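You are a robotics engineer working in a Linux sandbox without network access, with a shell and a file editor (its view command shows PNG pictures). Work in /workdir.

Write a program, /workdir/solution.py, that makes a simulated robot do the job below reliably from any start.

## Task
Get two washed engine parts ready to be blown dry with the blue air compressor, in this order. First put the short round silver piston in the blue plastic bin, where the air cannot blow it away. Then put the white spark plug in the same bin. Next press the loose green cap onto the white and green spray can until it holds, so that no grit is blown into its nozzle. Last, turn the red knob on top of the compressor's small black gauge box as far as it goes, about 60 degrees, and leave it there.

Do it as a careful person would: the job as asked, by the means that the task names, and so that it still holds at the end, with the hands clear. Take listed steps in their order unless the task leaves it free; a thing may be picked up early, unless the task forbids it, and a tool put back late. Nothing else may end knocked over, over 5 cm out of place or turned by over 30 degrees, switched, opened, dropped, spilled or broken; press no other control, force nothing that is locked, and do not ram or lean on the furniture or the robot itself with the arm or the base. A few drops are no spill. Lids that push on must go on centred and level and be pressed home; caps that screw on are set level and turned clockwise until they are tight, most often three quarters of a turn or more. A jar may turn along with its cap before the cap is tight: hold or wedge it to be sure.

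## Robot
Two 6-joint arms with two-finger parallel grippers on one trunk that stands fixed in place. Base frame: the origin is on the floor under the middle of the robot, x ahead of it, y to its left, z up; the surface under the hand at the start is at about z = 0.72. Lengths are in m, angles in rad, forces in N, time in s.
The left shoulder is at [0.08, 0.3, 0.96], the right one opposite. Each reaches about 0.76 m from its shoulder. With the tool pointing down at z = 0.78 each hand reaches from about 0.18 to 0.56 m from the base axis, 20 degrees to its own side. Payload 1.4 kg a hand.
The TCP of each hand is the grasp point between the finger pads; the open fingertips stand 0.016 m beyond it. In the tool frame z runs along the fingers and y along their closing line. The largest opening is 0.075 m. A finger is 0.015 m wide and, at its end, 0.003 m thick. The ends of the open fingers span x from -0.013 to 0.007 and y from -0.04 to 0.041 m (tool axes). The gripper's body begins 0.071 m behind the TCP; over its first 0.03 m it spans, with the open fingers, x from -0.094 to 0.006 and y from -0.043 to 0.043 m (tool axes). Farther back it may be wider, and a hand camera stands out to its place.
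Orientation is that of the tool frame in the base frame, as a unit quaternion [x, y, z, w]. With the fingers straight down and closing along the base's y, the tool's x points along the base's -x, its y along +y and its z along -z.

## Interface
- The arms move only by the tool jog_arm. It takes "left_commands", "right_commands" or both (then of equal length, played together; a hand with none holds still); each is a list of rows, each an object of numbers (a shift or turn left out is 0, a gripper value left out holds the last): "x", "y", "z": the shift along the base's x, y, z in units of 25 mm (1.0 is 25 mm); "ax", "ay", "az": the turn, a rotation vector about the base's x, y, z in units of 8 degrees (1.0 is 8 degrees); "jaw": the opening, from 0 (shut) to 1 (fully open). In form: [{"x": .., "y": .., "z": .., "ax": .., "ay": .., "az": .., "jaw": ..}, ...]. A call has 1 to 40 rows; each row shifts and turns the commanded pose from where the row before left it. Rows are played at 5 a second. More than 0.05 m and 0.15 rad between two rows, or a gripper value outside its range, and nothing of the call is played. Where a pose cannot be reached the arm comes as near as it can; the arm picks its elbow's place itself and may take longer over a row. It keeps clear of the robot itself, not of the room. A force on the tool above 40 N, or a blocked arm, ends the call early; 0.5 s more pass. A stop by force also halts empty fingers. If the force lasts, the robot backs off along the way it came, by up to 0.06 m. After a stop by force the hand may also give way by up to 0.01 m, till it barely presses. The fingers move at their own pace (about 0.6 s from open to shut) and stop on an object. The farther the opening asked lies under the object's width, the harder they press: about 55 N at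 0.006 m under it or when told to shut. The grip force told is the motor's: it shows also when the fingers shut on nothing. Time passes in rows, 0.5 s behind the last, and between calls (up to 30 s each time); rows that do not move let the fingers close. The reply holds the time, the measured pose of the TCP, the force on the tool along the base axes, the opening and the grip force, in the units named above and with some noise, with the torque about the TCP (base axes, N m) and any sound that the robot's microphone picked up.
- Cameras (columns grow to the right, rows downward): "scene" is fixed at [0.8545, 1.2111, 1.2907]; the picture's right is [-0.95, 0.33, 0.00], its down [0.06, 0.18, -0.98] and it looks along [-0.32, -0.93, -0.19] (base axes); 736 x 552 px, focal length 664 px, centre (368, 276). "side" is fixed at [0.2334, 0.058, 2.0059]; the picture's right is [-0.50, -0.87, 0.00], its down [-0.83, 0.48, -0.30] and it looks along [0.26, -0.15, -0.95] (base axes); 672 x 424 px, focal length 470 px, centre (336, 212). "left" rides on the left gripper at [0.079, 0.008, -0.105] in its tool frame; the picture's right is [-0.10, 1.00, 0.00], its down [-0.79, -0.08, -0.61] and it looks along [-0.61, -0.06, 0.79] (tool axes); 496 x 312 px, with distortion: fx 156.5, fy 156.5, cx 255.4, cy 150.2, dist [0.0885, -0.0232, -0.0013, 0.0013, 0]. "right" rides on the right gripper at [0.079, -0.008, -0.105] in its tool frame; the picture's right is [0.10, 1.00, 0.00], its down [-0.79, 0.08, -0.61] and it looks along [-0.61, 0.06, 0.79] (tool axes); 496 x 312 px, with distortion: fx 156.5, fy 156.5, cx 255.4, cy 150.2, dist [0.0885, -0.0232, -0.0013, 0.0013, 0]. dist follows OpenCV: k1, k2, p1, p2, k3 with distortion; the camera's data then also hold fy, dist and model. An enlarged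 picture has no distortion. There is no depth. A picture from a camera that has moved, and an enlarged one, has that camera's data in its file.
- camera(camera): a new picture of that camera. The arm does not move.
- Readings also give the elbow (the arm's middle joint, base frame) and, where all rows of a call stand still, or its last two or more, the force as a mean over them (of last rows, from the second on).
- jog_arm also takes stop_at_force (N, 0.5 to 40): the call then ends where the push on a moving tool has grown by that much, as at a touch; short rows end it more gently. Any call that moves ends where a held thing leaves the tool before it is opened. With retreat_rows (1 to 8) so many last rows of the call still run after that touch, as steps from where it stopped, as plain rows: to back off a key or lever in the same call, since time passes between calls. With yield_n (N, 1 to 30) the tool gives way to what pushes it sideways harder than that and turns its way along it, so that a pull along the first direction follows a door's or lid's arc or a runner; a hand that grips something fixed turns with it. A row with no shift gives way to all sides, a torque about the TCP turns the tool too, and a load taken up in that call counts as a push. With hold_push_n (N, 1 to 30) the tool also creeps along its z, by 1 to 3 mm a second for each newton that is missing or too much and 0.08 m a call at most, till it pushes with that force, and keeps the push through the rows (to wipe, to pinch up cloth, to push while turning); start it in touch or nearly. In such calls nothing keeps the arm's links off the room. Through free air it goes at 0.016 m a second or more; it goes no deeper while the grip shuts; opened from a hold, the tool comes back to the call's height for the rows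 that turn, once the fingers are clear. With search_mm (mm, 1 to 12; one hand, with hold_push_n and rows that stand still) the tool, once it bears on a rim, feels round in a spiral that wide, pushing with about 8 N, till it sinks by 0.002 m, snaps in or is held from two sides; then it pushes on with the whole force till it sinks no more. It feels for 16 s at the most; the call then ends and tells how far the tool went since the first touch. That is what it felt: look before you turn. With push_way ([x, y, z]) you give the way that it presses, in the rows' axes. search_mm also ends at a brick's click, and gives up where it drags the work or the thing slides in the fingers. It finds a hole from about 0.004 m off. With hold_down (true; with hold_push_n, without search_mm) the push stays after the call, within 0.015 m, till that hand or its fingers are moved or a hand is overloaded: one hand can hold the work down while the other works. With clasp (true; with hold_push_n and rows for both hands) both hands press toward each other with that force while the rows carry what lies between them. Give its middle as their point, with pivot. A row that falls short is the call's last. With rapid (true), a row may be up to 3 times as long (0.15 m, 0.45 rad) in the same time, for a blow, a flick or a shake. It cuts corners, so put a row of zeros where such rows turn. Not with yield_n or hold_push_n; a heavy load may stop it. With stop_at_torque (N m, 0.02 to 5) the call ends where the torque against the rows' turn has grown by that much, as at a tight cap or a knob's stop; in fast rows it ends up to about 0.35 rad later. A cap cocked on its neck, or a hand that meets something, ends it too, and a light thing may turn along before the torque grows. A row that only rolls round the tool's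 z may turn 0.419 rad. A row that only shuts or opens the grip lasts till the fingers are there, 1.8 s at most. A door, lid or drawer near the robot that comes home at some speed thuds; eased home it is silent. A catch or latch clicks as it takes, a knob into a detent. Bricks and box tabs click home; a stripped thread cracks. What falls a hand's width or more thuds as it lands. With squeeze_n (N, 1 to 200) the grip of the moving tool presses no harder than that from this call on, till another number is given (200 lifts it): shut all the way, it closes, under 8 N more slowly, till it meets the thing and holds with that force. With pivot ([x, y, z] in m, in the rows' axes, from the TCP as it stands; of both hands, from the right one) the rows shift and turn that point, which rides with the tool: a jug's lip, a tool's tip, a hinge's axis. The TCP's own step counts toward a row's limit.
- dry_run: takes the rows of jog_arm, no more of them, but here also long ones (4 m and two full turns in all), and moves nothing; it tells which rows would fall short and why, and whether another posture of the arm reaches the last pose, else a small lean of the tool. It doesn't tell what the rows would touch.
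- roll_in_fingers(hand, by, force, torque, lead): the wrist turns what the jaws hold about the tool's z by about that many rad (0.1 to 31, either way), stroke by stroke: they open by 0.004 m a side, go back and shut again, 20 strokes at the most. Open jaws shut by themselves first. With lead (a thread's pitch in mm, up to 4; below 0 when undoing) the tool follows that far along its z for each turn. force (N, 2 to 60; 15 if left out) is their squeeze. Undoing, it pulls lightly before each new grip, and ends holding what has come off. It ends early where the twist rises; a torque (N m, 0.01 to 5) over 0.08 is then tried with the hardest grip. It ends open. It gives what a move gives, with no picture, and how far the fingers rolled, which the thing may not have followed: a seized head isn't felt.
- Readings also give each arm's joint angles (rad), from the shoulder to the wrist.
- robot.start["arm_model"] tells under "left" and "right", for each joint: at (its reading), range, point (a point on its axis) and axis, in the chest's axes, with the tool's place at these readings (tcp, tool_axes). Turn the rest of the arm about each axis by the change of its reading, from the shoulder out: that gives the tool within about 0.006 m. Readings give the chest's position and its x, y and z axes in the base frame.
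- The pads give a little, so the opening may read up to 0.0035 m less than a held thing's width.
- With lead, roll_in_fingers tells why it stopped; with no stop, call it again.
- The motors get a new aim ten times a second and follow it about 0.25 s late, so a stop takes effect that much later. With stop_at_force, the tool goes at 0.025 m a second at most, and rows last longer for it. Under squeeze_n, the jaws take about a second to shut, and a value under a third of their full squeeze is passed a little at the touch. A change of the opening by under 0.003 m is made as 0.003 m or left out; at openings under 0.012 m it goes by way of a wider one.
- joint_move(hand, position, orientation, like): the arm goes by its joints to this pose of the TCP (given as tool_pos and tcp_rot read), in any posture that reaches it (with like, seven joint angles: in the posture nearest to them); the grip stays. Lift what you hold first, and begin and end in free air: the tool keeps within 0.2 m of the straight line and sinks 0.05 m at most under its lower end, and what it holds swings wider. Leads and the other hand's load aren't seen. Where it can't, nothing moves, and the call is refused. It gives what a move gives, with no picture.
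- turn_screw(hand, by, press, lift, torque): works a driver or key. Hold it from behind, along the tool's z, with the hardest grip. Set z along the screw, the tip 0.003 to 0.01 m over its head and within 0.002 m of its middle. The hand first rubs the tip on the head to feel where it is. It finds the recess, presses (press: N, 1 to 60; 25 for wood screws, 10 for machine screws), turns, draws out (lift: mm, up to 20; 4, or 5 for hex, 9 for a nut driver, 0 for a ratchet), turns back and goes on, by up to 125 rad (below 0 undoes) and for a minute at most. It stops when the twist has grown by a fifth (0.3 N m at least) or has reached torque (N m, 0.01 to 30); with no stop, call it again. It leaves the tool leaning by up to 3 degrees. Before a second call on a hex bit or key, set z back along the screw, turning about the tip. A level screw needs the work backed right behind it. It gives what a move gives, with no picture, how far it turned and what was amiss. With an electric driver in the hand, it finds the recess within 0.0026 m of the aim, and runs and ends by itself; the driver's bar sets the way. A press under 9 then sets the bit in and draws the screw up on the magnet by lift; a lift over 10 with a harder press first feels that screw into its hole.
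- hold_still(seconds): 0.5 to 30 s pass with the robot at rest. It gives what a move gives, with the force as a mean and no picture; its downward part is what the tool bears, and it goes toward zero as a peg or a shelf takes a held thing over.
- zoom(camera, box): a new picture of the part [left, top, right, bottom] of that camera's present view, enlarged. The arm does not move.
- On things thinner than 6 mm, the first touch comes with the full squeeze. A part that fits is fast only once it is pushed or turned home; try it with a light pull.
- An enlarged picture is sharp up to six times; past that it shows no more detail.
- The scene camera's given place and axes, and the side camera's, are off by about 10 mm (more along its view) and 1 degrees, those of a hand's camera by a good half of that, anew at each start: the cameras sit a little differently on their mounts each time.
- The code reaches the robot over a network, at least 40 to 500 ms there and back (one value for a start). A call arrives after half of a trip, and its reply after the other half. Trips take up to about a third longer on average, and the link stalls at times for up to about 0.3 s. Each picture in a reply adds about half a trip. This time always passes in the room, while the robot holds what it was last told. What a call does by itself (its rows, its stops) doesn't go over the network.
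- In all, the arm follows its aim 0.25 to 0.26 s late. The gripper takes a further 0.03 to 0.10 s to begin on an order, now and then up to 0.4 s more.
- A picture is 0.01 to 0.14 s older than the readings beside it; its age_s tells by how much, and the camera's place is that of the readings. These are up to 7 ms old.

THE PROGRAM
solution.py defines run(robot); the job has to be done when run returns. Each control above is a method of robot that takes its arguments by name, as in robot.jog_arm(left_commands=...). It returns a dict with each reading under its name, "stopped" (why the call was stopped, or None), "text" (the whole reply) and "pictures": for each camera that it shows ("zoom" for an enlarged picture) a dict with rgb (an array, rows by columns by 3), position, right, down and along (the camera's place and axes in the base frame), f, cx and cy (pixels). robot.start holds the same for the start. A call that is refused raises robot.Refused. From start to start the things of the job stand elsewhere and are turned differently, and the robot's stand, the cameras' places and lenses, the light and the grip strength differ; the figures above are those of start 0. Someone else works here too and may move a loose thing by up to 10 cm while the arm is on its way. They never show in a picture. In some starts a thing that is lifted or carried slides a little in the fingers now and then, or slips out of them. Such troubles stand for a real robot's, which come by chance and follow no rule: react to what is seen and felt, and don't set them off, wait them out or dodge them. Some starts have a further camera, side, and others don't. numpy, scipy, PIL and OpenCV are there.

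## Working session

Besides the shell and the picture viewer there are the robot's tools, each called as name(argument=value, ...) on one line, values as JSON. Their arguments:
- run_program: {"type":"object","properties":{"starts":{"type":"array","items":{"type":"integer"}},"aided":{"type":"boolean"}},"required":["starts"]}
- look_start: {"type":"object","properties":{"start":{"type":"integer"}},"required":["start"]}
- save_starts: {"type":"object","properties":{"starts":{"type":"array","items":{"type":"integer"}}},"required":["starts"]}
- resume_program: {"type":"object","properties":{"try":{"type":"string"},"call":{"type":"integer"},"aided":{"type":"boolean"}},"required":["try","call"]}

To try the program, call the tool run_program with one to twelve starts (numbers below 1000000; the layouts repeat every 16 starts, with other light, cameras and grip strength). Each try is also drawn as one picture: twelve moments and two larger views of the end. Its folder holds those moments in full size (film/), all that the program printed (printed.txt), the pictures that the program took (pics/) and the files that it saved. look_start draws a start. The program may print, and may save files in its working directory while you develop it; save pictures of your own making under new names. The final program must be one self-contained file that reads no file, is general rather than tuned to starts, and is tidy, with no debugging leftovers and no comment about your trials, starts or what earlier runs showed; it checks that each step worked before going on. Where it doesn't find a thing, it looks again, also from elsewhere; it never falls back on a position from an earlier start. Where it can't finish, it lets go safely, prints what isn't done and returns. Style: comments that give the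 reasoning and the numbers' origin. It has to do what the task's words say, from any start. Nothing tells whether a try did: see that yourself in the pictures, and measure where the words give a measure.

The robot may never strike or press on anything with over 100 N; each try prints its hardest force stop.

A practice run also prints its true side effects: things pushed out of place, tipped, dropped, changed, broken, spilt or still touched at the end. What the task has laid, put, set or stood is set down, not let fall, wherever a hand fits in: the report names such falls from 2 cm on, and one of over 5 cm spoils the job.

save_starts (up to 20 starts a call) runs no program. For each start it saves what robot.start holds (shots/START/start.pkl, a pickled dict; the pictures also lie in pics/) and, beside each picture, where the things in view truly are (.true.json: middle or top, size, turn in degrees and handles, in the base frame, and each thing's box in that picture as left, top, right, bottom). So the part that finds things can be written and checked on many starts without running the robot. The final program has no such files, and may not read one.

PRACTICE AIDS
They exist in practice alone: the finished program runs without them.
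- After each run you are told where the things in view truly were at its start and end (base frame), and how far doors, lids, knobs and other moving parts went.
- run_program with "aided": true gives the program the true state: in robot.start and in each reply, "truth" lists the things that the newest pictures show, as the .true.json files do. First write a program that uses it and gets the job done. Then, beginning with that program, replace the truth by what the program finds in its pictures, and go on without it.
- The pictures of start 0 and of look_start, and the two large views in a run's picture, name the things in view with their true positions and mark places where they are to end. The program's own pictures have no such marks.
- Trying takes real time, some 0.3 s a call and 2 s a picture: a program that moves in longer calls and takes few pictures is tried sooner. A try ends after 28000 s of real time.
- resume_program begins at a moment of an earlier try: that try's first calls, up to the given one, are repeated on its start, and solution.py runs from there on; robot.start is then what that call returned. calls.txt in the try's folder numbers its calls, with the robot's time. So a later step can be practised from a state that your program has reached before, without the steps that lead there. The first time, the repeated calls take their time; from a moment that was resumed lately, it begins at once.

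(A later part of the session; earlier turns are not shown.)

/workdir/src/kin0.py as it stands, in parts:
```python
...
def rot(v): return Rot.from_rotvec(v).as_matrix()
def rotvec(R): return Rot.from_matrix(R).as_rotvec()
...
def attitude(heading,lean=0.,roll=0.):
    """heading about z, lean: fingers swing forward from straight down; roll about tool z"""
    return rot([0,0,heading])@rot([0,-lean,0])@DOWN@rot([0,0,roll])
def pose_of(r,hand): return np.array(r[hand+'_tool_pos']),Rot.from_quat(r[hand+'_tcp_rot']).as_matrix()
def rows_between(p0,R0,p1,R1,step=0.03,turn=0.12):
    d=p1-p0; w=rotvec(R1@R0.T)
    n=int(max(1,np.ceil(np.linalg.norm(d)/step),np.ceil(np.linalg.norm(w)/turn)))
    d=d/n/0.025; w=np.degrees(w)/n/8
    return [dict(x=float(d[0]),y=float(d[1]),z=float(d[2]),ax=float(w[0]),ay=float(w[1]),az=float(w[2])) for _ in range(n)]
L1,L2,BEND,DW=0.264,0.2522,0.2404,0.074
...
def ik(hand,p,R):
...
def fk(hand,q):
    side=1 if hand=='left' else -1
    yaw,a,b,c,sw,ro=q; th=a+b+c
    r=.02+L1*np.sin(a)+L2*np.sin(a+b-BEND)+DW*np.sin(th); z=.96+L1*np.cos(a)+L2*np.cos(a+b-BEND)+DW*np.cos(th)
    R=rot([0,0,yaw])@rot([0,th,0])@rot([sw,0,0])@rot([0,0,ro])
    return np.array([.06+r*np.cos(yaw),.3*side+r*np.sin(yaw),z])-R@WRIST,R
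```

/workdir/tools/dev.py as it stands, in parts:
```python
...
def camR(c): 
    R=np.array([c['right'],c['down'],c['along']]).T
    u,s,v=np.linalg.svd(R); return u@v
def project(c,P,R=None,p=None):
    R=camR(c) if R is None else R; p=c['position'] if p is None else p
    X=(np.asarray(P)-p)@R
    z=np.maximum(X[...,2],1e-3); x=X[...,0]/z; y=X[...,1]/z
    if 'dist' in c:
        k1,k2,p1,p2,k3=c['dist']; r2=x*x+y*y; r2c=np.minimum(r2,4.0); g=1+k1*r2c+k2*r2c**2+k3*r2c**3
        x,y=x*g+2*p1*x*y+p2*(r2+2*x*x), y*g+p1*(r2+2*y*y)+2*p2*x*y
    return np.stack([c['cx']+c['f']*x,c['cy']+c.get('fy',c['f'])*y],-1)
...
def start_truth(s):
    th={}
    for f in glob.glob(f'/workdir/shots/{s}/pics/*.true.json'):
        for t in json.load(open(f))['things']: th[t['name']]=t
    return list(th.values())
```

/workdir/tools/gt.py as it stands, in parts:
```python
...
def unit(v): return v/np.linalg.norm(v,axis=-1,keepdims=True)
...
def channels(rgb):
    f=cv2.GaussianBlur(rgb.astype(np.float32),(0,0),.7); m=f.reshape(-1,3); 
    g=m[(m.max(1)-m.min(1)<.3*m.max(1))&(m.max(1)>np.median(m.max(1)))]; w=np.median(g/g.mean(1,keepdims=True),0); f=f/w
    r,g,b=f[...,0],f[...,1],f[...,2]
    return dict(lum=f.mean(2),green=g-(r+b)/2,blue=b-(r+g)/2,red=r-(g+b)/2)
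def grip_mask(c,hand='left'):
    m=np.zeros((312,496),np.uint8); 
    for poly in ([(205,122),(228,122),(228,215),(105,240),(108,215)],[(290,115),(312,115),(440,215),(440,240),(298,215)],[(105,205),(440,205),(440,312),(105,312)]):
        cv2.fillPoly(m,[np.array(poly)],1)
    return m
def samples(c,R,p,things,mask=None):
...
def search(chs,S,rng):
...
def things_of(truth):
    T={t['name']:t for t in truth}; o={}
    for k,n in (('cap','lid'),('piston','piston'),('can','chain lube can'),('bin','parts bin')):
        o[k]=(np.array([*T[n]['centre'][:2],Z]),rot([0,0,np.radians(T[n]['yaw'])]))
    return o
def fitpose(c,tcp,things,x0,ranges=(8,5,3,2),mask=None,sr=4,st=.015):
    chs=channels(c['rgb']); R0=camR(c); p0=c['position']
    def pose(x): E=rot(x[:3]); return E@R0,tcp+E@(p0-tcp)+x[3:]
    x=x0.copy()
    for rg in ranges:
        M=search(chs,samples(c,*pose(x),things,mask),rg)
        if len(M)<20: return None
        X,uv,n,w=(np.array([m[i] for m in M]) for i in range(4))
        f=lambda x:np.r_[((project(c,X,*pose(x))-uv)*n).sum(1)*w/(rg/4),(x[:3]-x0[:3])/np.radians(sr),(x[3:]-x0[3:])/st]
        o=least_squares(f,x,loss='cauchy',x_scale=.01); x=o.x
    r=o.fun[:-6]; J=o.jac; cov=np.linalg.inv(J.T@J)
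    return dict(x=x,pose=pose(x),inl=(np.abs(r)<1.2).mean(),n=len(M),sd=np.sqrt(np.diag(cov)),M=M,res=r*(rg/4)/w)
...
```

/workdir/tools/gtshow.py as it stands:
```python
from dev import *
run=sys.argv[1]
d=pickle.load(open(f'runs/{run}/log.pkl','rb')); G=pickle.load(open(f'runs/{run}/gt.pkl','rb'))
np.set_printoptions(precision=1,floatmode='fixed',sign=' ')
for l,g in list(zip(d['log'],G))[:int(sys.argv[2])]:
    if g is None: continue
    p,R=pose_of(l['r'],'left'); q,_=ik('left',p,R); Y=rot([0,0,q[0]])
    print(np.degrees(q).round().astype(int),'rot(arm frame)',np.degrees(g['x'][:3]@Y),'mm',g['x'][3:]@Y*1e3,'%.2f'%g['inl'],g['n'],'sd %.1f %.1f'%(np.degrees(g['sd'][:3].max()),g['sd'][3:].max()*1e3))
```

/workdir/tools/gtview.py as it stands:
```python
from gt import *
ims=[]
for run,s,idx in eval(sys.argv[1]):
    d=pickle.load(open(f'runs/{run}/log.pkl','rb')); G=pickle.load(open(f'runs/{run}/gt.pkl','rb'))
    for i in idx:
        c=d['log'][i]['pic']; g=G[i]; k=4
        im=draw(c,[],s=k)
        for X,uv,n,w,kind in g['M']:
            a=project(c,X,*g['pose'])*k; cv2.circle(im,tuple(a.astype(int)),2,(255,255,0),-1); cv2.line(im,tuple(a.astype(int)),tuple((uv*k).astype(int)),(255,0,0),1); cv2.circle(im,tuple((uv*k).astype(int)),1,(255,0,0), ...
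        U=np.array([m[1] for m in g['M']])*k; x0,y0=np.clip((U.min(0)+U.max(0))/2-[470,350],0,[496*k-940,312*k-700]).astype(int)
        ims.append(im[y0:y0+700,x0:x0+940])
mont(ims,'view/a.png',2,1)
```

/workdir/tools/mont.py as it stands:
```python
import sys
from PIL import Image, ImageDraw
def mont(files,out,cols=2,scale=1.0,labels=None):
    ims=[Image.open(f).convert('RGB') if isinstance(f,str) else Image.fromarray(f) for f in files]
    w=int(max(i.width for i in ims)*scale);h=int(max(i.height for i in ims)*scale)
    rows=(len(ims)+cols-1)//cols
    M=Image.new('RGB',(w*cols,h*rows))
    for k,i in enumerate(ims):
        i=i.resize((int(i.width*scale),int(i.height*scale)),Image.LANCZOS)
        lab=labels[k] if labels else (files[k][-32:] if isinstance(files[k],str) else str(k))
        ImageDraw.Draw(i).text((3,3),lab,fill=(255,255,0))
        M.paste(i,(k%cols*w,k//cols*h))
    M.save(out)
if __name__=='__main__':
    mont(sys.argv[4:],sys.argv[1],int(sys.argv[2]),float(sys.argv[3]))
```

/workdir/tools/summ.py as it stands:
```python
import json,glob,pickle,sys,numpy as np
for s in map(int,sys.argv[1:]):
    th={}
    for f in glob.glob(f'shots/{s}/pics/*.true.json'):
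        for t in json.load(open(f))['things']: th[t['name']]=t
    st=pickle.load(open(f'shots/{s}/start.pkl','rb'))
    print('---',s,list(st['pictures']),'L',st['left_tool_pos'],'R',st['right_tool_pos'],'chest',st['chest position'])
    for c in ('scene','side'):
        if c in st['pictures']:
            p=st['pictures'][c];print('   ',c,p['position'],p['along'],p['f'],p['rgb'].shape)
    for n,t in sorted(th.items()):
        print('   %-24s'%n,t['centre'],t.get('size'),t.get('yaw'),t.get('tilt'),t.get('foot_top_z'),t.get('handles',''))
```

View /workdir/view/a.png

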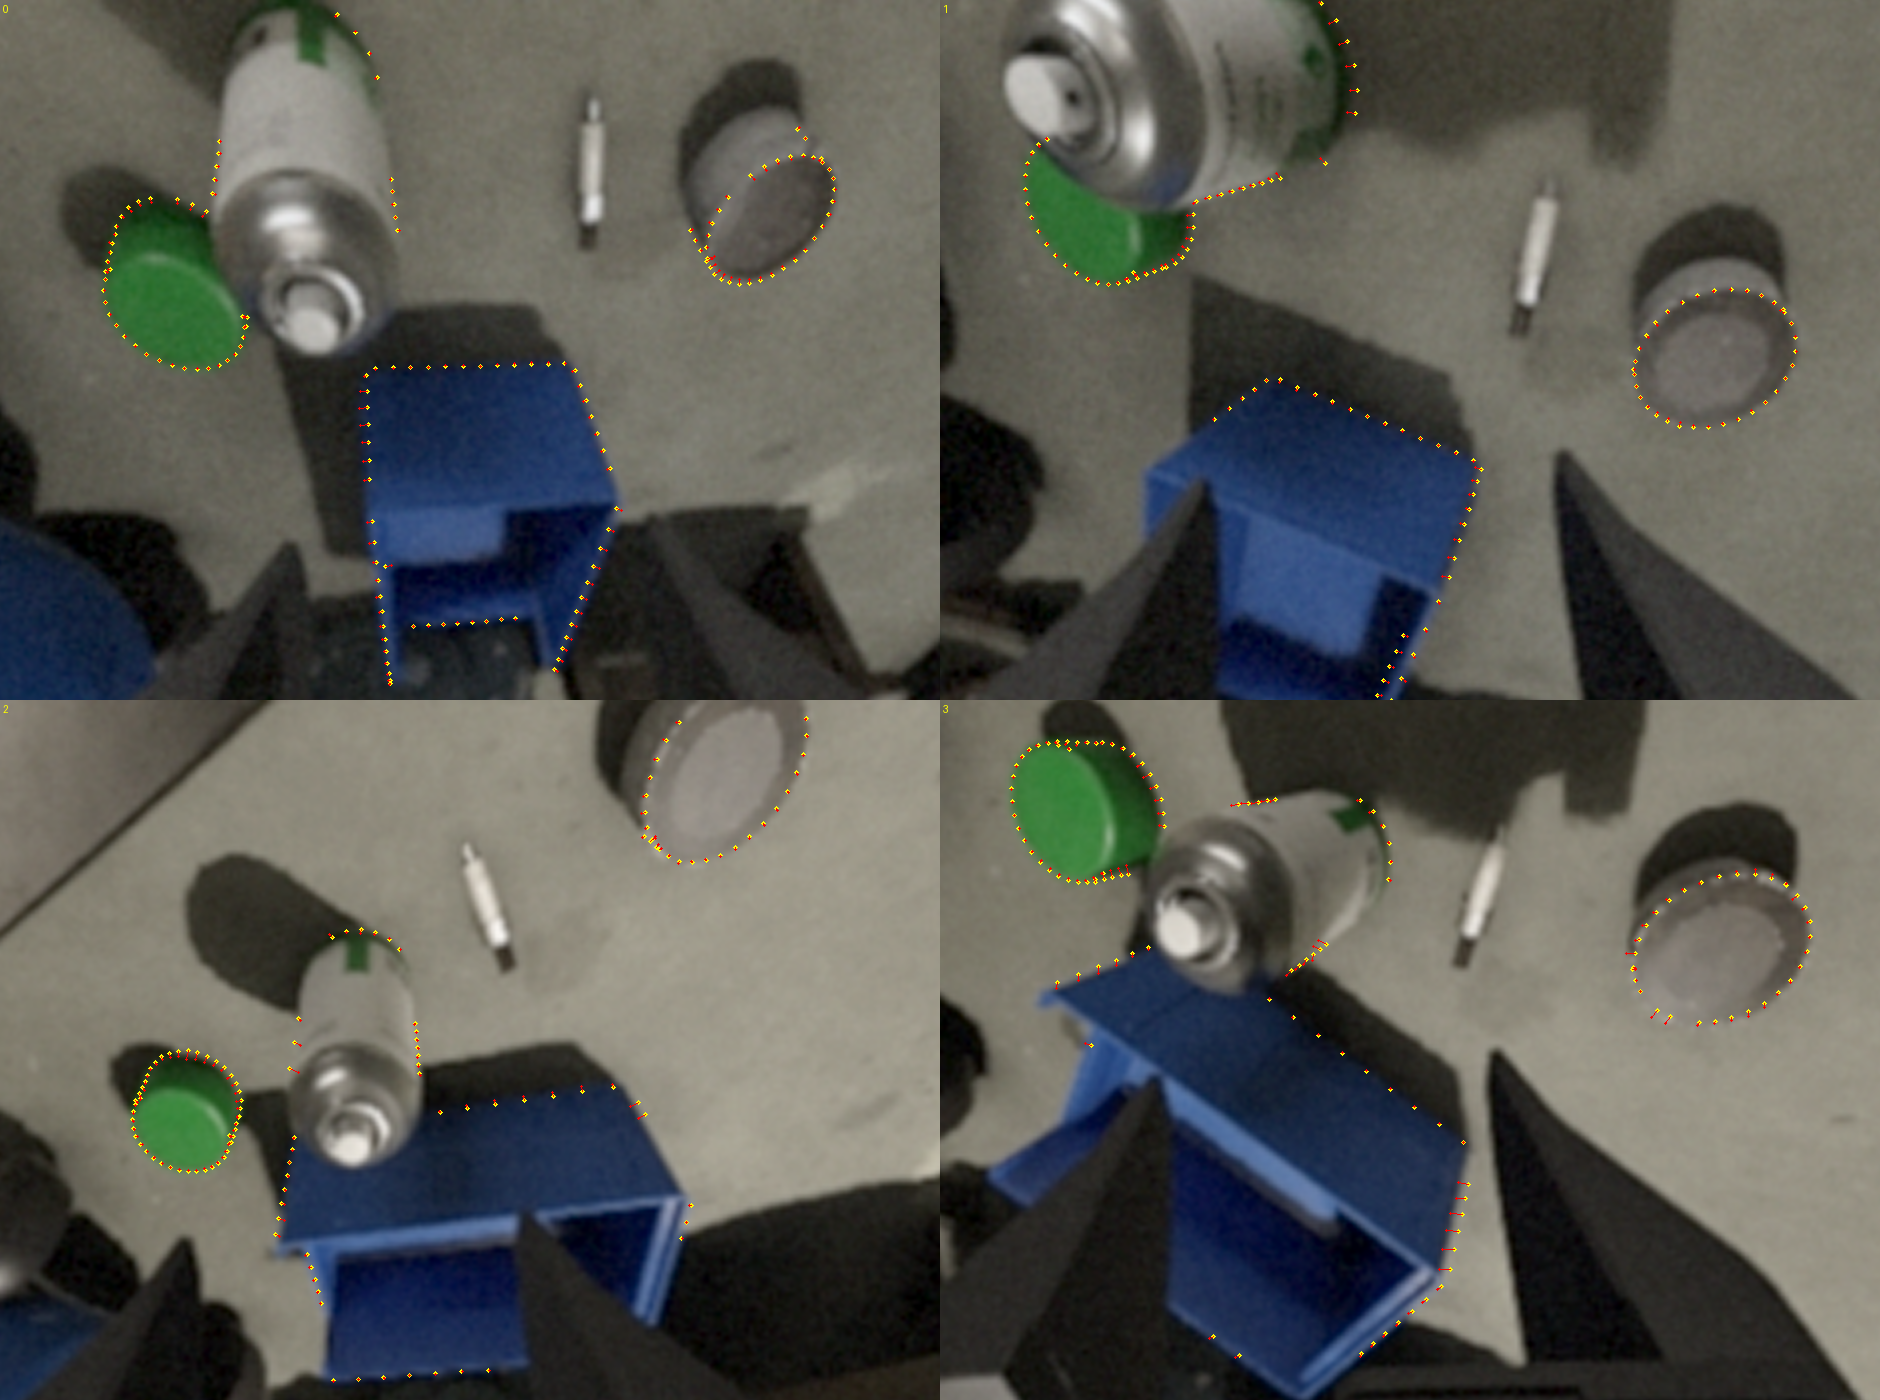

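```bash
cd /workdir; cat > tools/ba.py <<'E'
from gt import *
from scipy.sparse import lil_matrix
import scipy.sparse as sp
from scipy.sparse.linalg import spsolve
import time
def rays(c,uv,R):
    K=np.array([[c['f'],0,c['cx']],[0,c.get('fy',c['f']),c['cy']],[0,0,1]])
    n=cv2.undistortPointsIter(np.asarray(uv,float).reshape(-1,1,2),K,np.asarray(c.get('dist',np.zeros(5)),float),None,None,(3,30,1e-6)).reshape(-1,2)
    return unit(np.c_[n,np.ones(len(n))])@R.T
def feats(c,mask):
    g=cv2.cvtColor(c['rgb'],cv2.COLOR_RGB2GRAY).astype(np.float32); g=np.sqrt(g+4); g=g-cv2.GaussianBlur(g,(0,0),12); g=np.clip(128+g*45,0,255).astype(np.uint8)
    k,d=cv2.SIFT_create(1200,contrastThreshold=.015,enable_precise_upscale=True).detectAndCompute(g,255*(1-mask))
    d=np.sqrt(d/d.sum(1,keepdims=True)); return np.array([x.pt for x in k])+.5,d
run,s=sys.argv[1],int(sys.argv[2])
d=pickle.load(open(f'runs/{run}/log.pkl','rb')); L=d['log']; G=pickle.load(open(f'runs/{run}/gt.pkl','rb')); mask=grip_mask(None); th=things_of(start_truth(s))
N=len(L); C=[l['pic'] for l in L]; tcp=[pose_of(l['r'],'left')[0] for l in L]
Y=[rot([0,0,ik('left',*pose_of(l['r'],'left'))[0][0]]) for l in L]
med=np.median([np.r_[g['x'][:3]@y,g['x'][3:]@y] for g,y in zip(G,Y) if g],0)
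x=np.array([np.r_[y@med[:3],y@med[3:]] for y in Y]); x0=x.copy()
def pose(i,xi): E=rot(xi[:3]); return E@camR(C[i]),tcp[i]+E@(C[i]['position']-tcp[i])+xi[3:]
F=[feats(c,mask) for c in C]; print('feats',np.mean([len(f[0]) for f in F]))
par={}
def find(a):
    while par.setdefault(a,a)!=a: a=par[a]
    return a
P=[pose(i,x[i]) for i in range(N)]; Rr=[rays(C[i],F[i][0],P[i][0]) for i in range(N)]; cnt=[]
for i in range(N):
    for j in range(i):
        S=F[i][1]@F[j][1].T; b=S.argmax(1); s1=S.max(1); S2=S.copy(); S2[np.arange(len(b)),b]=-1; s2=S2.max(1)
        ok=(S.argmax(0)[b]==np.arange(len(b)))&(np.sqrt(np.maximum(1-s1,0))<.72*np.sqrt(1-s2))
        n=unit(np.cross(P[j][1]-P[i][1],Rr[i])); ok&=np.abs((n*Rr[j][b]).sum(1))<.05
        ok&=np.linalg.norm(F[i][0]-F[j][0][b],axis=1)>3
        cnt.append(ok.sum())
        for a in np.flatnonzero(ok): par[find((i,a))]=find((j,b[a]))
print('matches/pair',np.percentile(cnt,[10,50,90]))
tr={}
for k in list(par): tr.setdefault(find(k),[]).append(k)
pts=[];obs=[]
for t in tr.values():
    ii=[k[0] for k in t]
    if len(t)<4 or len(set(ii))<len(ii): continue
    A=[np.eye(3)-np.outer(Rr[i][a],Rr[i][a]) for i,a in t]; X=np.linalg.solve(sum(A)+1e-9*np.eye(3),sum(a@P[i][1] for a,(i,_) in zip(A,t)))
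    if min((X-P[i][1])@Rr[i][a] for i,a in t)<.1 or np.linalg.norm(X)>4: continue
    if np.median([np.linalg.norm(project(C[i],X,*P[i])-F[i][0][a]) for i,a in t])>6: continue
    obs+=[(i,len(pts),*F[i][0][a]) for i,a in t]; pts.append(X)
pts=np.array(pts); obs=np.array(obs); oi,op=obs[:,0].astype(int),obs[:,1].astype(int); print('tracks',len(pts),'obs',len(obs))
chs=[channels(c['rgb']) for c in C]
def step(M,sig):
    global x,pts
    rows=[];J=[];r=[];n=0;allr=[]
    I,Jc,V=[],[],[]
    def add(res,blocks,w):
        nonlocal n
        for cols,Jb in blocks:
            I.append(np.repeat(np.arange(len(res))+n,Jb.shape[1]));Jc.append(cols.ravel());V.append((Jb*w[:,None]).ravel())
        r.append(res*w); n+=len(res)
    for i in range(N):
        k=np.flatnonzero(oi==i); X=pts[op[k]]; P0=pose(i,x[i]); Pd=[pose(i,x[i]+1e-5*e) for e in np.eye(6)]
        if len(k):
            u=project(C[i],X,*P0); e=u-obs[k,2:]; allr.append(np.linalg.norm(e,axis=1))
            Ja=np.stack([(project(C[i],X,*p)-u)/1e-5 for p in Pd],-1); Jb=np.stack([(project(C[i],X+1e-5*v,*P0)-u)/1e-5 for v in np.eye(3)],-1)
            w=np.repeat(1/sig/np.sqrt(1+(e**2).sum(1)/sig**2/2),2)
            add(e.ravel(),[(np.tile(6*i+np.arange(6),(2*len(k),1)),Ja.reshape(-1,6)),(6*N+3*np.repeat(op[k],2)[:,None]+np.arange(3),Jb.reshape(-1,3))],w)
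        if M and M[i]:
            X,uv,nn,w=(np.array([m[q] for m in M[i]]) for q in range(4)); u=project(C[i],X,*P0); e=((u-uv)*nn).sum(1)
            Ja=np.stack([((project(C[i],X,*p)-u)*nn).sum(1)/1e-5 for p in Pd],-1)
            add(e,[(np.tile(6*i+np.arange(6),(len(e),1)),Ja)],w/(3*sig)/np.sqrt(1+(e/sig)**2/4))
        add(x[i]-x0[i],[(np.tile(6*i+np.arange(6),(6,1)),np.eye(6))],1/np.array([.03]*3+[.015]*3))
    A=sp.csr_matrix((np.concatenate(V),(np.concatenate(I),np.concatenate(Jc))),shape=(n,6*N+pts.size)); r=np.concatenate(r)
    dx=-spsolve((A.T@A+sp.eye(A.shape[1])*10).tocsc(),A.T@r); x=x+dx[:6*N].reshape(-1,6); pts=pts+dx[6*N:].reshape(-1,3)
    return np.median(np.concatenate(allr))
for sig in (4,2,1,1,.5,.5): e=step(None,sig)
print('feat err',e)
for rg in (6,3,2):
    M=[search(chs[i],samples(C[i],*pose(i,x[i]),th,mask),rg) for i in range(N)]
    for _ in range(4): e=step(M,max(.4,rg/6))
print('feat err',e,'table pts',(np.abs(pts[:,2]-.72)<.005).sum(),np.median(pts[np.abs(pts[:,2]-.72)<.01,2]))
pickle.dump([dict(x=x[i],pose=pose(i,x[i]),inl=0,n=(oi==i).sum(),sd=np.zeros(6),M=M[i]) for i in range(N)],open(f'runs/{run}/ba.pkl','wb'))
pickle.dump(pts,open(f'runs/{run}/pts.pkl','wb'))
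E
export OMP_NUM_THREADS=1 OPENBLAS_NUM_THREADS=1
(python3 tools/gt.py 006_start8 8 & python3 tools/gt.py 006_start7 7; wait)
time (python3 tools/ba.py 006_start13 13 & python3 tools/ba.py 006_start2 2; wait;python3 tools/ba.py 006_start8 8 & python3 tools/ba.py 006_start7 7; wait)
sed -i 's/gt.pkl/ba.pkl/' tools/gtshow.py tools/gtview.py; python3 tools/gtshow.py 006_start13 20 | cut -c1-90
```

```text
feats 652.6875
matches/pair [ 1.   7.  32.5]
tracks 321 obs 1966
feat err 0.4334046664190724
feat err 0.3649390719846074 table pts 39 0.722671296860329
feats 644.59375
matches/pair [ 1.   7.  27.5]
tracks 289 obs 1717
feat err 0.49983354607436437
feat err 0.4312805349914757 table pts 53 0.7227794691255762
feats 644.15625
matches/pair [ 0.  4. 16.]
tracks 160 obs 893
feat err 0.5121770825005622
feat err 0.3937119211359789 table pts 31 0.7185146673158446
feats 714.15625
matches/pair [ 1.  8. 39.]
tracks 385 obs 2297
feat err 0.4117818081706467
feat err 0.33948963746227856 table pts 138 0.7208182416057438
[  0  27  93  60   0   0] rot(arm frame) [-3.0  4.8  4.6] mm [ 2.1 -2.3 10.9] 0.00 35 sd 0
[ 9 21 86 70  7 -6] rot(arm frame) [-3.1  5.2  4.3] mm [ 2.1 -6.5 11.3] 0.00 51 sd 0.0 0.0
[-20  38  49  80   1  57] rot(arm frame) [-2.8  6.1  3.8] mm [-3.9  6.4  5.2] 0.00 11 sd 0
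[-1 17 91 81 13 35] rot(arm frame) [-1.9  5.5  4.4] mm [ 1.7 -1.4 13.9] 0.00 64 sd 0.0 0.0
[-32 -10 104  62   9  18] rot(arm frame) [-3.6  5.8  3.1] mm [-8.0  5.1  4.4] 0.00 88 sd 0
[-34  18  77  67 -15 -29] rot(arm frame) [-3.9  3.9  3.4] mm [-4.0  7.0  3.9] 0.00 31 sd 0
[-24  25  61  78   0   5] rot(arm frame) [-3.5  4.9  3.5] mm [-6.2  4.0  5.3] 0.00 40 sd 0
[ -3  -4  99  77  11 -19] rot(arm frame) [-3.3  5.2  3.8] mm [ 2.1 -1.9 12.0] 0.00 81 sd 0
[-12  39  46  79  17  63] rot(arm frame) [-2.4  7.1  3.4] mm [-3.8  6.6  7.2] 0.00 7 sd 0.
[-37   3 106  65  10  11] rot(arm frame) [-2.8  5.7  4.2] mm [-7.6  7.5 10.3] 0.00 59 sd 0
[-30 -16 123  50 -10 -33] rot(arm frame) [-4.0  3.8  3.0] mm [-3.3  1.9  3.3] 0.00 43 sd 0
[-2 16 83 67 19 43] rot(arm frame) [-3.1  6.5  3.3] mm [-3.9 -0.8  5.9] 0.00 41 sd 0.0 0.0
[ -1  -4 100  81  -4  43] rot(arm frame) [-3.0  4.6  4.3] mm [-2.6 -3.2  7.8] 0.00 70 sd 0
[-28  19  96  68 -19   2] rot(arm frame) [-2.5  3.3  4.8] mm [-2.0  3.3  8.2] 0.00 73 sd 0
[ -7  44  51  81  18 -17] rot(arm frame) [-3.1  6.0  3.9] mm [  3.5   2.9  13.2] 0.00 33 s
[ -6  13 101  66   7  29] rot(arm frame) [-2.6  5.2  4.3] mm [-1.0 -1.4 10.9] 0.00 72 sd 0
[-47   0 101  71 -13  -3] rot(arm frame) [-3.1  4.1  4.1] mm [-9.8  6.1  4.7] 0.00 82 sd 0
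[-38 -19 114  59   6 -19] rot(arm frame) [-3.9  5.0  2.6] mm [-8.8  5.4  4.3] 0.00 59 sd 0
[-15   9 106  74  10  -6] rot(arm frame) [-2.1  4.8  4.7] mm [  2.3   0.9  15.8] 0.00 95 s
[-45 -14 123  49  -5 -19] rot(arm frame) [-4.0  4.5  3.2] mm [-9.7  7.0  3.8] 0.00 52 sd 0
real	1m20.261s
user	2m35.346s
sys	0m1.998s
```

```bash
cd /workdir; cat > tools/errfit.py <<'E'
from dev import *
from scipy.optimize import least_squares
np.set_printoptions(precision=1,floatmode='fixed',sign=' ')
def load(run):
    d=pickle.load(open(f'runs/{run}/log.pkl','rb')); G=pickle.load(open(f'runs/{run}/ba.pkl','rb')); D=[]
    for l,g in zip(d['log'],G):
        if g['n']<25: continue
        p,R=pose_of(l['r'],'left'); q=ik('left',p,R)[0]; c=l['pic']
        D.append(dict(p=p,R=R,q=q,cR=R.T@camR(c),cp=R.T@(c['position']-p),tR=g['pose'][0],tp=g['pose'][1],F=np.array(l['r']['left_force'])))
    return D
def parts(D):
    out=[]
    for d in D:
        q=d['q']; Jq=np.array([np.r_[rotvec(fk('left',q+1e-5*e)[1]@fk('left',q)[1].T),fk('left',q+1e-5*e)[0]-fk('left',q)[0]]/1e-5 for e in np.eye(6)]).T
        R=d['R']; Zr=np.zeros((3,3)); I=np.eye(3); Y=rot([0,0,q[0]])
        E=d['tR']@(R@d['cR']).T; y=np.r_[rotvec(E),d['tp']-d['p']-E@R@d['cp']]
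        c=R@d['cp']; cx=np.array([[0,-c[2],c[1]],[c[2],0,-c[0]],[-c[1],c[0],0]])
        a=q[1];b=q[1]+q[2]-BEND;th=q[1]+q[2]+q[3]
        t4=.12*np.sin(th)*np.cos(q[4]); t3=t4+.4*np.sin(b); t2=t3+.7*np.sin(a); t5=.06*np.cos(th)*np.sin(q[4])
        out.append(dict(y=y,joint=Jq,baseT=np.r_[Zr,I],baseR=np.r_[I,Zr],toolT=np.r_[Zr,R],toolR=np.r_[R,Zr],armR=np.r_[Y,Zr],armT=np.r_[Zr,Y],camR=np.r_[R,cx@R],
            sag=np.c_[Jq[:,1]*t2,Jq[:,2]*t3,Jq[:,3]*t4,Jq[:,4]*t5]))
    return out
for run in sys.argv[1:]:
    P=parts(load(run)); print(run,len(P))
    for names in (['toolR','toolT'],['baseR','baseT','toolT'],['armR','baseT','toolT'],['joint','toolT','camR'],['joint','baseT','toolT'],['joint','baseT','toolT','camR'],['joint','baseT','toolT','camR','sag']):
        W=np.tile([1/.005]*3+[1/.002]*3,len(P)); A=np.concatenate([np.concatenate([p[n] for n in names],1) for p in P]); y=np.concatenate([p['y'] for p in P])
        pr=np.concatenate([np.full(P[0][n].shape[1],{'joint':.06,'baseT':.05,'toolT':.006,'camR':.01,'sag':.1}.get(n,.1)) for n in names])
        x=np.linalg.lstsq(np.r_[A*W[:,None],np.diag(1/pr)],np.r_[y*W,0*pr],rcond=None)[0]; r=(y-A@x).reshape(-1,6)
        s='';k=0
        for n in names:
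            m=P[0][n].shape[1]; s+=' %s %s'%(n,x[k:k+m]*(1e3 if n[-1]=='T' else 57.3)); k+=m
        print('  res deg',np.degrees(r[:,:3].std(0)).round(2).tolist(),'mm',r[:,3:].std(0)*1e3,s if 'joint' in names and 'baseT' in names and 'camR' in names else names)
E
python3 tools/errfit.py 006_start13 006_start2 006_start8 006_start7
```

```text
006_start13 29
  res deg [1.76, 0.41, 0.59] mm [ 2.6  5.3  3.3] ['toolR', 'toolT']
  res deg [1.47, 0.9, 0.63] mm [ 1.4  4.6  2.1] ['baseR', 'baseT', 'toolT']
  res deg [0.64, 0.83, 0.63] mm [ 1.4  4.6  2.1] ['armR', 'baseT', 'toolT']
  res deg [0.2, 0.31, 0.13] mm [ 2.3  4.8  3.0] ['joint', 'toolT', 'camR']
  res deg [0.25, 0.3, 0.17] mm [ 0.8  0.8  0.6] ['joint', 'baseT', 'toolT']
  res deg [0.2, 0.27, 0.13] mm [ 0.9  0.8  0.5]  joint [ 0.6  0.2 -0.5  4.7  2.3 -3.8] baseT [ 18.4   4.9   0.2] toolT [-1.1 -1.7 -6.8] camR [ 0.4  0.3 -0.1]
  res deg [0.2, 0.15, 0.13] mm [ 0.8  0.8  0.6]  joint [ 0.6 -0.1 -1.1  4.2  2.2 -3.8] baseT [ 18.3   4.9   4.0] toolT [-1.1 -1.7 -4.8] camR [ 0.5  0.4 -0.1] sag [ 0.4  2.6  7.1  1.7]
006_start2 30
  res deg [0.38, 0.77, 0.34] mm [ 1.6  2.3  1.4] ['toolR', 'toolT']
  res deg [0.29, 0.47, 0.21] mm [ 1.5  1.6  0.9] ['baseR', 'baseT', 'toolT']
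  res deg [0.26, 0.38, 0.21] mm [ 1.5  1.6  0.9] ['armR', 'baseT', 'toolT']
  res deg [0.18, 0.27, 0.18] mm [ 1.4  2.3  1.4] ['joint', 'toolT', 'camR']
  res deg [0.17, 0.29, 0.18] mm [ 0.8  1.0  0.6] ['joint', 'baseT', 'toolT']
  res deg [0.17, 0.27, 0.17] mm [ 0.8  1.0  0.6]  joint [-0.2  0.3  1.1  0.5 -1.5 -1.1] baseT [ 7.5 -4.3  6.5] toolT [-3.1  1.1  1.3] camR [ 0.2 -0.1 -0.1]
  res deg [0.11, 0.17, 0.17] mm [ 0.8  1.0  0.6]  joint [-0.2  0.1  0.5  0.2 -1.5 -1.2] baseT [ 7.4 -4.2 10.4] toolT [-2.9  1.2  4.2] camR [ 0.2 -0.1 -0.1] sag [ 0.3  2.0  7.8  8.9]
006_start8 31
  res deg [0.68, 0.29, 0.27] mm [ 1.7  1.8  1.3] ['toolR', 'toolT']
  res deg [0.29, 0.32, 0.17] mm [ 0.8  1.7  1.3] ['baseR', 'baseT', 'toolT']
  res deg [0.24, 0.31, 0.17] mm [ 0.8  1.7  1.3] ['armR', 'baseT', 'toolT']
  res deg [0.17, 0.21, 0.16] mm [ 0.6  1.3  1.2] ['joint', 'toolT', 'camR']
  res deg [0.16, 0.2, 0.16] mm [ 0.6  0.9  0.6] ['joint', 'baseT', 'toolT']
  res deg [0.16, 0.19, 0.16] mm [ 0.6  0.9  0.6]  joint [-0.0  0.4 -0.3 -1.6 -0.2  1.0] baseT [-5.8 -1.4  2.4] toolT [ 2.5  1.7 -5.8] camR [-0.1  0.1 -0.0]
  res deg [0.14, 0.11, 0.16] mm [ 0.6  0.9  0.5]  joint [-0.0  0.1 -1.0 -1.8 -0.2  1.0] baseT [-5.6 -1.4  4.6] toolT [ 2.7  1.7 -3.9] camR [-0.1  0.0 -0.0] sag [ 0.5  2.2  4.7  5.6]
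006_start7 19
  res deg [1.27, 0.36, 0.65] mm [ 2.1  4.5  3.3] ['toolR', 'toolT']
  res deg [0.87, 0.67, 0.36] mm [ 1.2  3.9  2.1] ['baseR', 'baseT', 'toolT']
  res deg [0.57, 0.63, 0.36] mm [ 1.2  3.9  2.1] ['armR', 'baseT', 'toolT']
  res deg [0.23, 0.31, 0.2] mm [ 1.6  4.2  2.9] ['joint', 'toolT', 'camR']
  res deg [0.18, 0.39, 0.18] mm [ 1.1  1.0  0.8] ['joint', 'baseT', 'toolT']
  res deg [0.18, 0.29, 0.19] mm [ 0.9  0.9  0.8]  joint [ 0.6  0.5 -0.4  3.8  1.8 -3.0] baseT [16.7  2.9 -1.2] toolT [-4.3  3.0  2.3] camR [-0.8  0.1 -0.1]
  res deg [0.14, 0.21, 0.18] mm [ 0.9  0.9  0.7]  joint [ 0.7  0.2 -1.4  3.5  1.6 -3.0] baseT [ 16.7   2.5   2.0] toolT [-4.5  3.0  4.4] camR [-0.6  0.1 -0.1] sag [ 0.4  3.5  6.2  7.7]
```

```bash
cd /workdir
cat > exp/hand.py <<'E'
import pickle
def run(robot):
    log=[]; r=robot.start; S=r['pictures']
    def go(p,R,**k):
        nonlocal r
        for _ in range(2):
            rows=rows_between(*pose_of(r,'left'),np.array(p),R)
            r=robot.jog_arm(left_commands=[dict(x,**k) for x in rows]+[{}]*3)
    def shot():
        p,R=pose_of(r,'left'); P=p+R@[-.02,0,-.11]; o=dict(p=p,R=R,w=r['left_width'])
        for cam in ('side','scene'):
            c=S[cam]; d=P-c['position']; z=d@c['along']; uv=np.array([c['cx']+c['f']*(d@c['right'])/z, c['cy']+c['f']*(d@c['down'])/z]); h=.17*c['f']/z
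            H,W=c['rgb'].shape[:2]
            o[cam]=robot.zoom(camera=cam,box=[int(max(0,uv[0]-h)),int(max(0,uv[1]-h)),int(min(W,uv[0]+h)),int(min(H,uv[1]+h))])['pictures']['zoom']
        log.append(o)
    d=np.radians
    go([r['left_tool_pos'][0],r['left_tool_pos'][1],0.98],attitude(0))
    P=np.array([.55,.2,1.0])
    go(P,attitude(0,d(90))); shot()
    go(P,attitude(0,d(90)),jaw=.15); shot()
    go(P,attitude(0,d(90),d(90)),jaw=1); shot()
    go(P,attitude(0,d(90),d(-90))); shot()
    pickle.dump(log,open('log.pkl','wb'))
E
cat src/kin0.py exp/hand.py > solution.py; python3 tools/summ.py 8 1001 17| grep side
```

```text
--- 8 ['scene', 'right', 'left', 'side'] L [0.3052, 0.2989, 1.0334] R [0.236, -0.4622, 1.0343] chest [-0.0001, -0.0003, 0.96]
    side [0.4468 0.1672 2.0504] [-0.1161 -0.2123 -0.9703] 428.2 (424, 672, 3)
--- 1001 ['scene', 'right', 'left', 'side'] L [0.3976, 0.2992, 0.8852] R [0.307, -0.2984, 0.8841] chest [-0.0, -0.0, 0.9601]
    side [0.4457 0.0988 2.0065] [-0.0324 -0.1554 -0.9873] 455.7 (424, 672, 3)
--- 17 ['scene', 'right', 'left', 'side'] L [0.3956, 0.2995, 0.8876] R [0.2929, -0.3788, 0.8845] chest [0.0, 0.0002, 0.9599]
    side [0.473  0.1197 2.0202] [-0.0719 -0.1852 -0.9801] 431.2 (424, 672, 3)
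```

run_program(starts=[8])

```text
start 8: the program ran to its end; ended at 30 s after 18 calls; force stops 0; side effects: none; picture: runs/007_start8/film.png
truly, at the start (base frame, m): piston middle [0.492, 0.296, 0.743], turned 175.0 degrees; parts bin middle [0.564, 0.07, 0.782], turned 177.0 degrees; spark plug middle [0.375, 0.19, 0.728], turned -90.0 degrees; chain lube can middle [0.29, 0.067, 0.801], turned -105.0 degrees; air compressor switch middle [0.472, -0.18, 1.126], turned to 0.0 degrees (shut 0.0, open 60.0); air compressor middle [0.48, -0.391, 1.001], turned -90.0 degrees; lid middle [0.38, -0.03, 0.743], turned -90.0 degrees
truly, at the end (base frame, m): piston middle [0.492, 0.296, 0.743], turned 175.0 degrees; parts bin middle [0.564, 0.07, 0.782], turned 177.0 degrees; spark plug middle [0.375, 0.19, 0.728], turned -90.0 degrees; chain lube can middle [0.29, 0.067, 0.801], turned -105.0 degrees; air compressor switch middle [0.472, -0.18, 1.126], turned to 0.0 degrees (shut 0.0, open 60.0); T-handle scraper middle [0.832, 0.199, 0.914], turned 177.0 degrees; air compressor middle [0.48, -0.391, 1.001], turned -90.0 degrees; cream-handled pick middle [0.835, 0.173, 0.913], turned -6.0 degrees; cylinder head middle [0.85, 0.333, 0.96], turned -90.0 degrees; split pin middle [0.727, 0.255, 0.721], turned -152.0 degrees; narrow oily rag middle [0.817, -0.004, 0.901], its own corners [[0.741, -0.015, 0.887], [0.812, -0.081, 0.896], [0.887, 0.003, 0.921], [0.813, 0.069, 0.916]], 76% lying open; lid middle [0.38, -0.03, 0.743], turned -90.0 degrees; low wooden stool middle [0.882, 0.293, 0.815], turned -90.0 degrees; small rag middle [0.798, -0.103, 0.898], its own corners [[0.737, -0.073, 0.891], [0.759, -0.147, 0.877], [0.859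, -0.134, 0.909], [0.84, -0.055, 0.901]], 79% lying open; paste tin lid middle [0.971, 0.178, 0.969], turned -90.0 degrees; grinding paste tin middle [0.971, 0.178, 0.939], turned -90.0 degrees
truly, parts that move: air compressor switch turns from 0 (shut) to 60 (open) degrees: 0 at the start, 0 to 0 on the way, 0 at the end
```

```bash
cd /workdir; python3 - <<'E'
import sys; sys.path.insert(0,'tools')
from dev import *
L=pickle.load(open('runs/007_start8/log.pkl','rb')); ims=[]
for o,(ax,off) in zip(L,((1,[-.04,0,0]),(1,[-.04,0,0]),(0,[0,0,0]),(0,[0,0,0]))):
    k=3000; u,v=np.meshgrid(np.arange(930)/k-.27,np.arange(720)/k-.12)
    X=np.zeros(u.shape+(3,)); X[...,2]=u; X[...,ax]=v; X+=off
    uv=project(o['side'],o['p']+X@o['R'].T).astype(np.float32)-.5
    im=cv2.remap(o['side']['rgb'],uv[...,0],uv[...,1],cv2.INTER_CUBIC); im=(255*(im/255.)**.55).astype(np.uint8)
    for a in range(-27,5):
        for b in range(-12,13): cv2.drawMarker(im,(int((a/100+.27)*k),int((b/100+.12)*k)),(255,0,0) if a==0 or b==0 else (255,0,255) if a%5==0 and b%5==0 else (255,255,0),cv2.MARKER_CROSS,4)
    ims.append(im); print(o['w'],(o['side']['position']-o['p'])@o['R'])
mont(ims,'view/a.png',2,1)
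E
```

```text
0.075 [-1.0499 -0.035  -0.1031]
0.0113 [-1.0518 -0.028  -0.1028]
0.0748 [-0.0363  1.0503 -0.1038]
0.0748 [ 0.0353 -1.0514 -0.0932]
```

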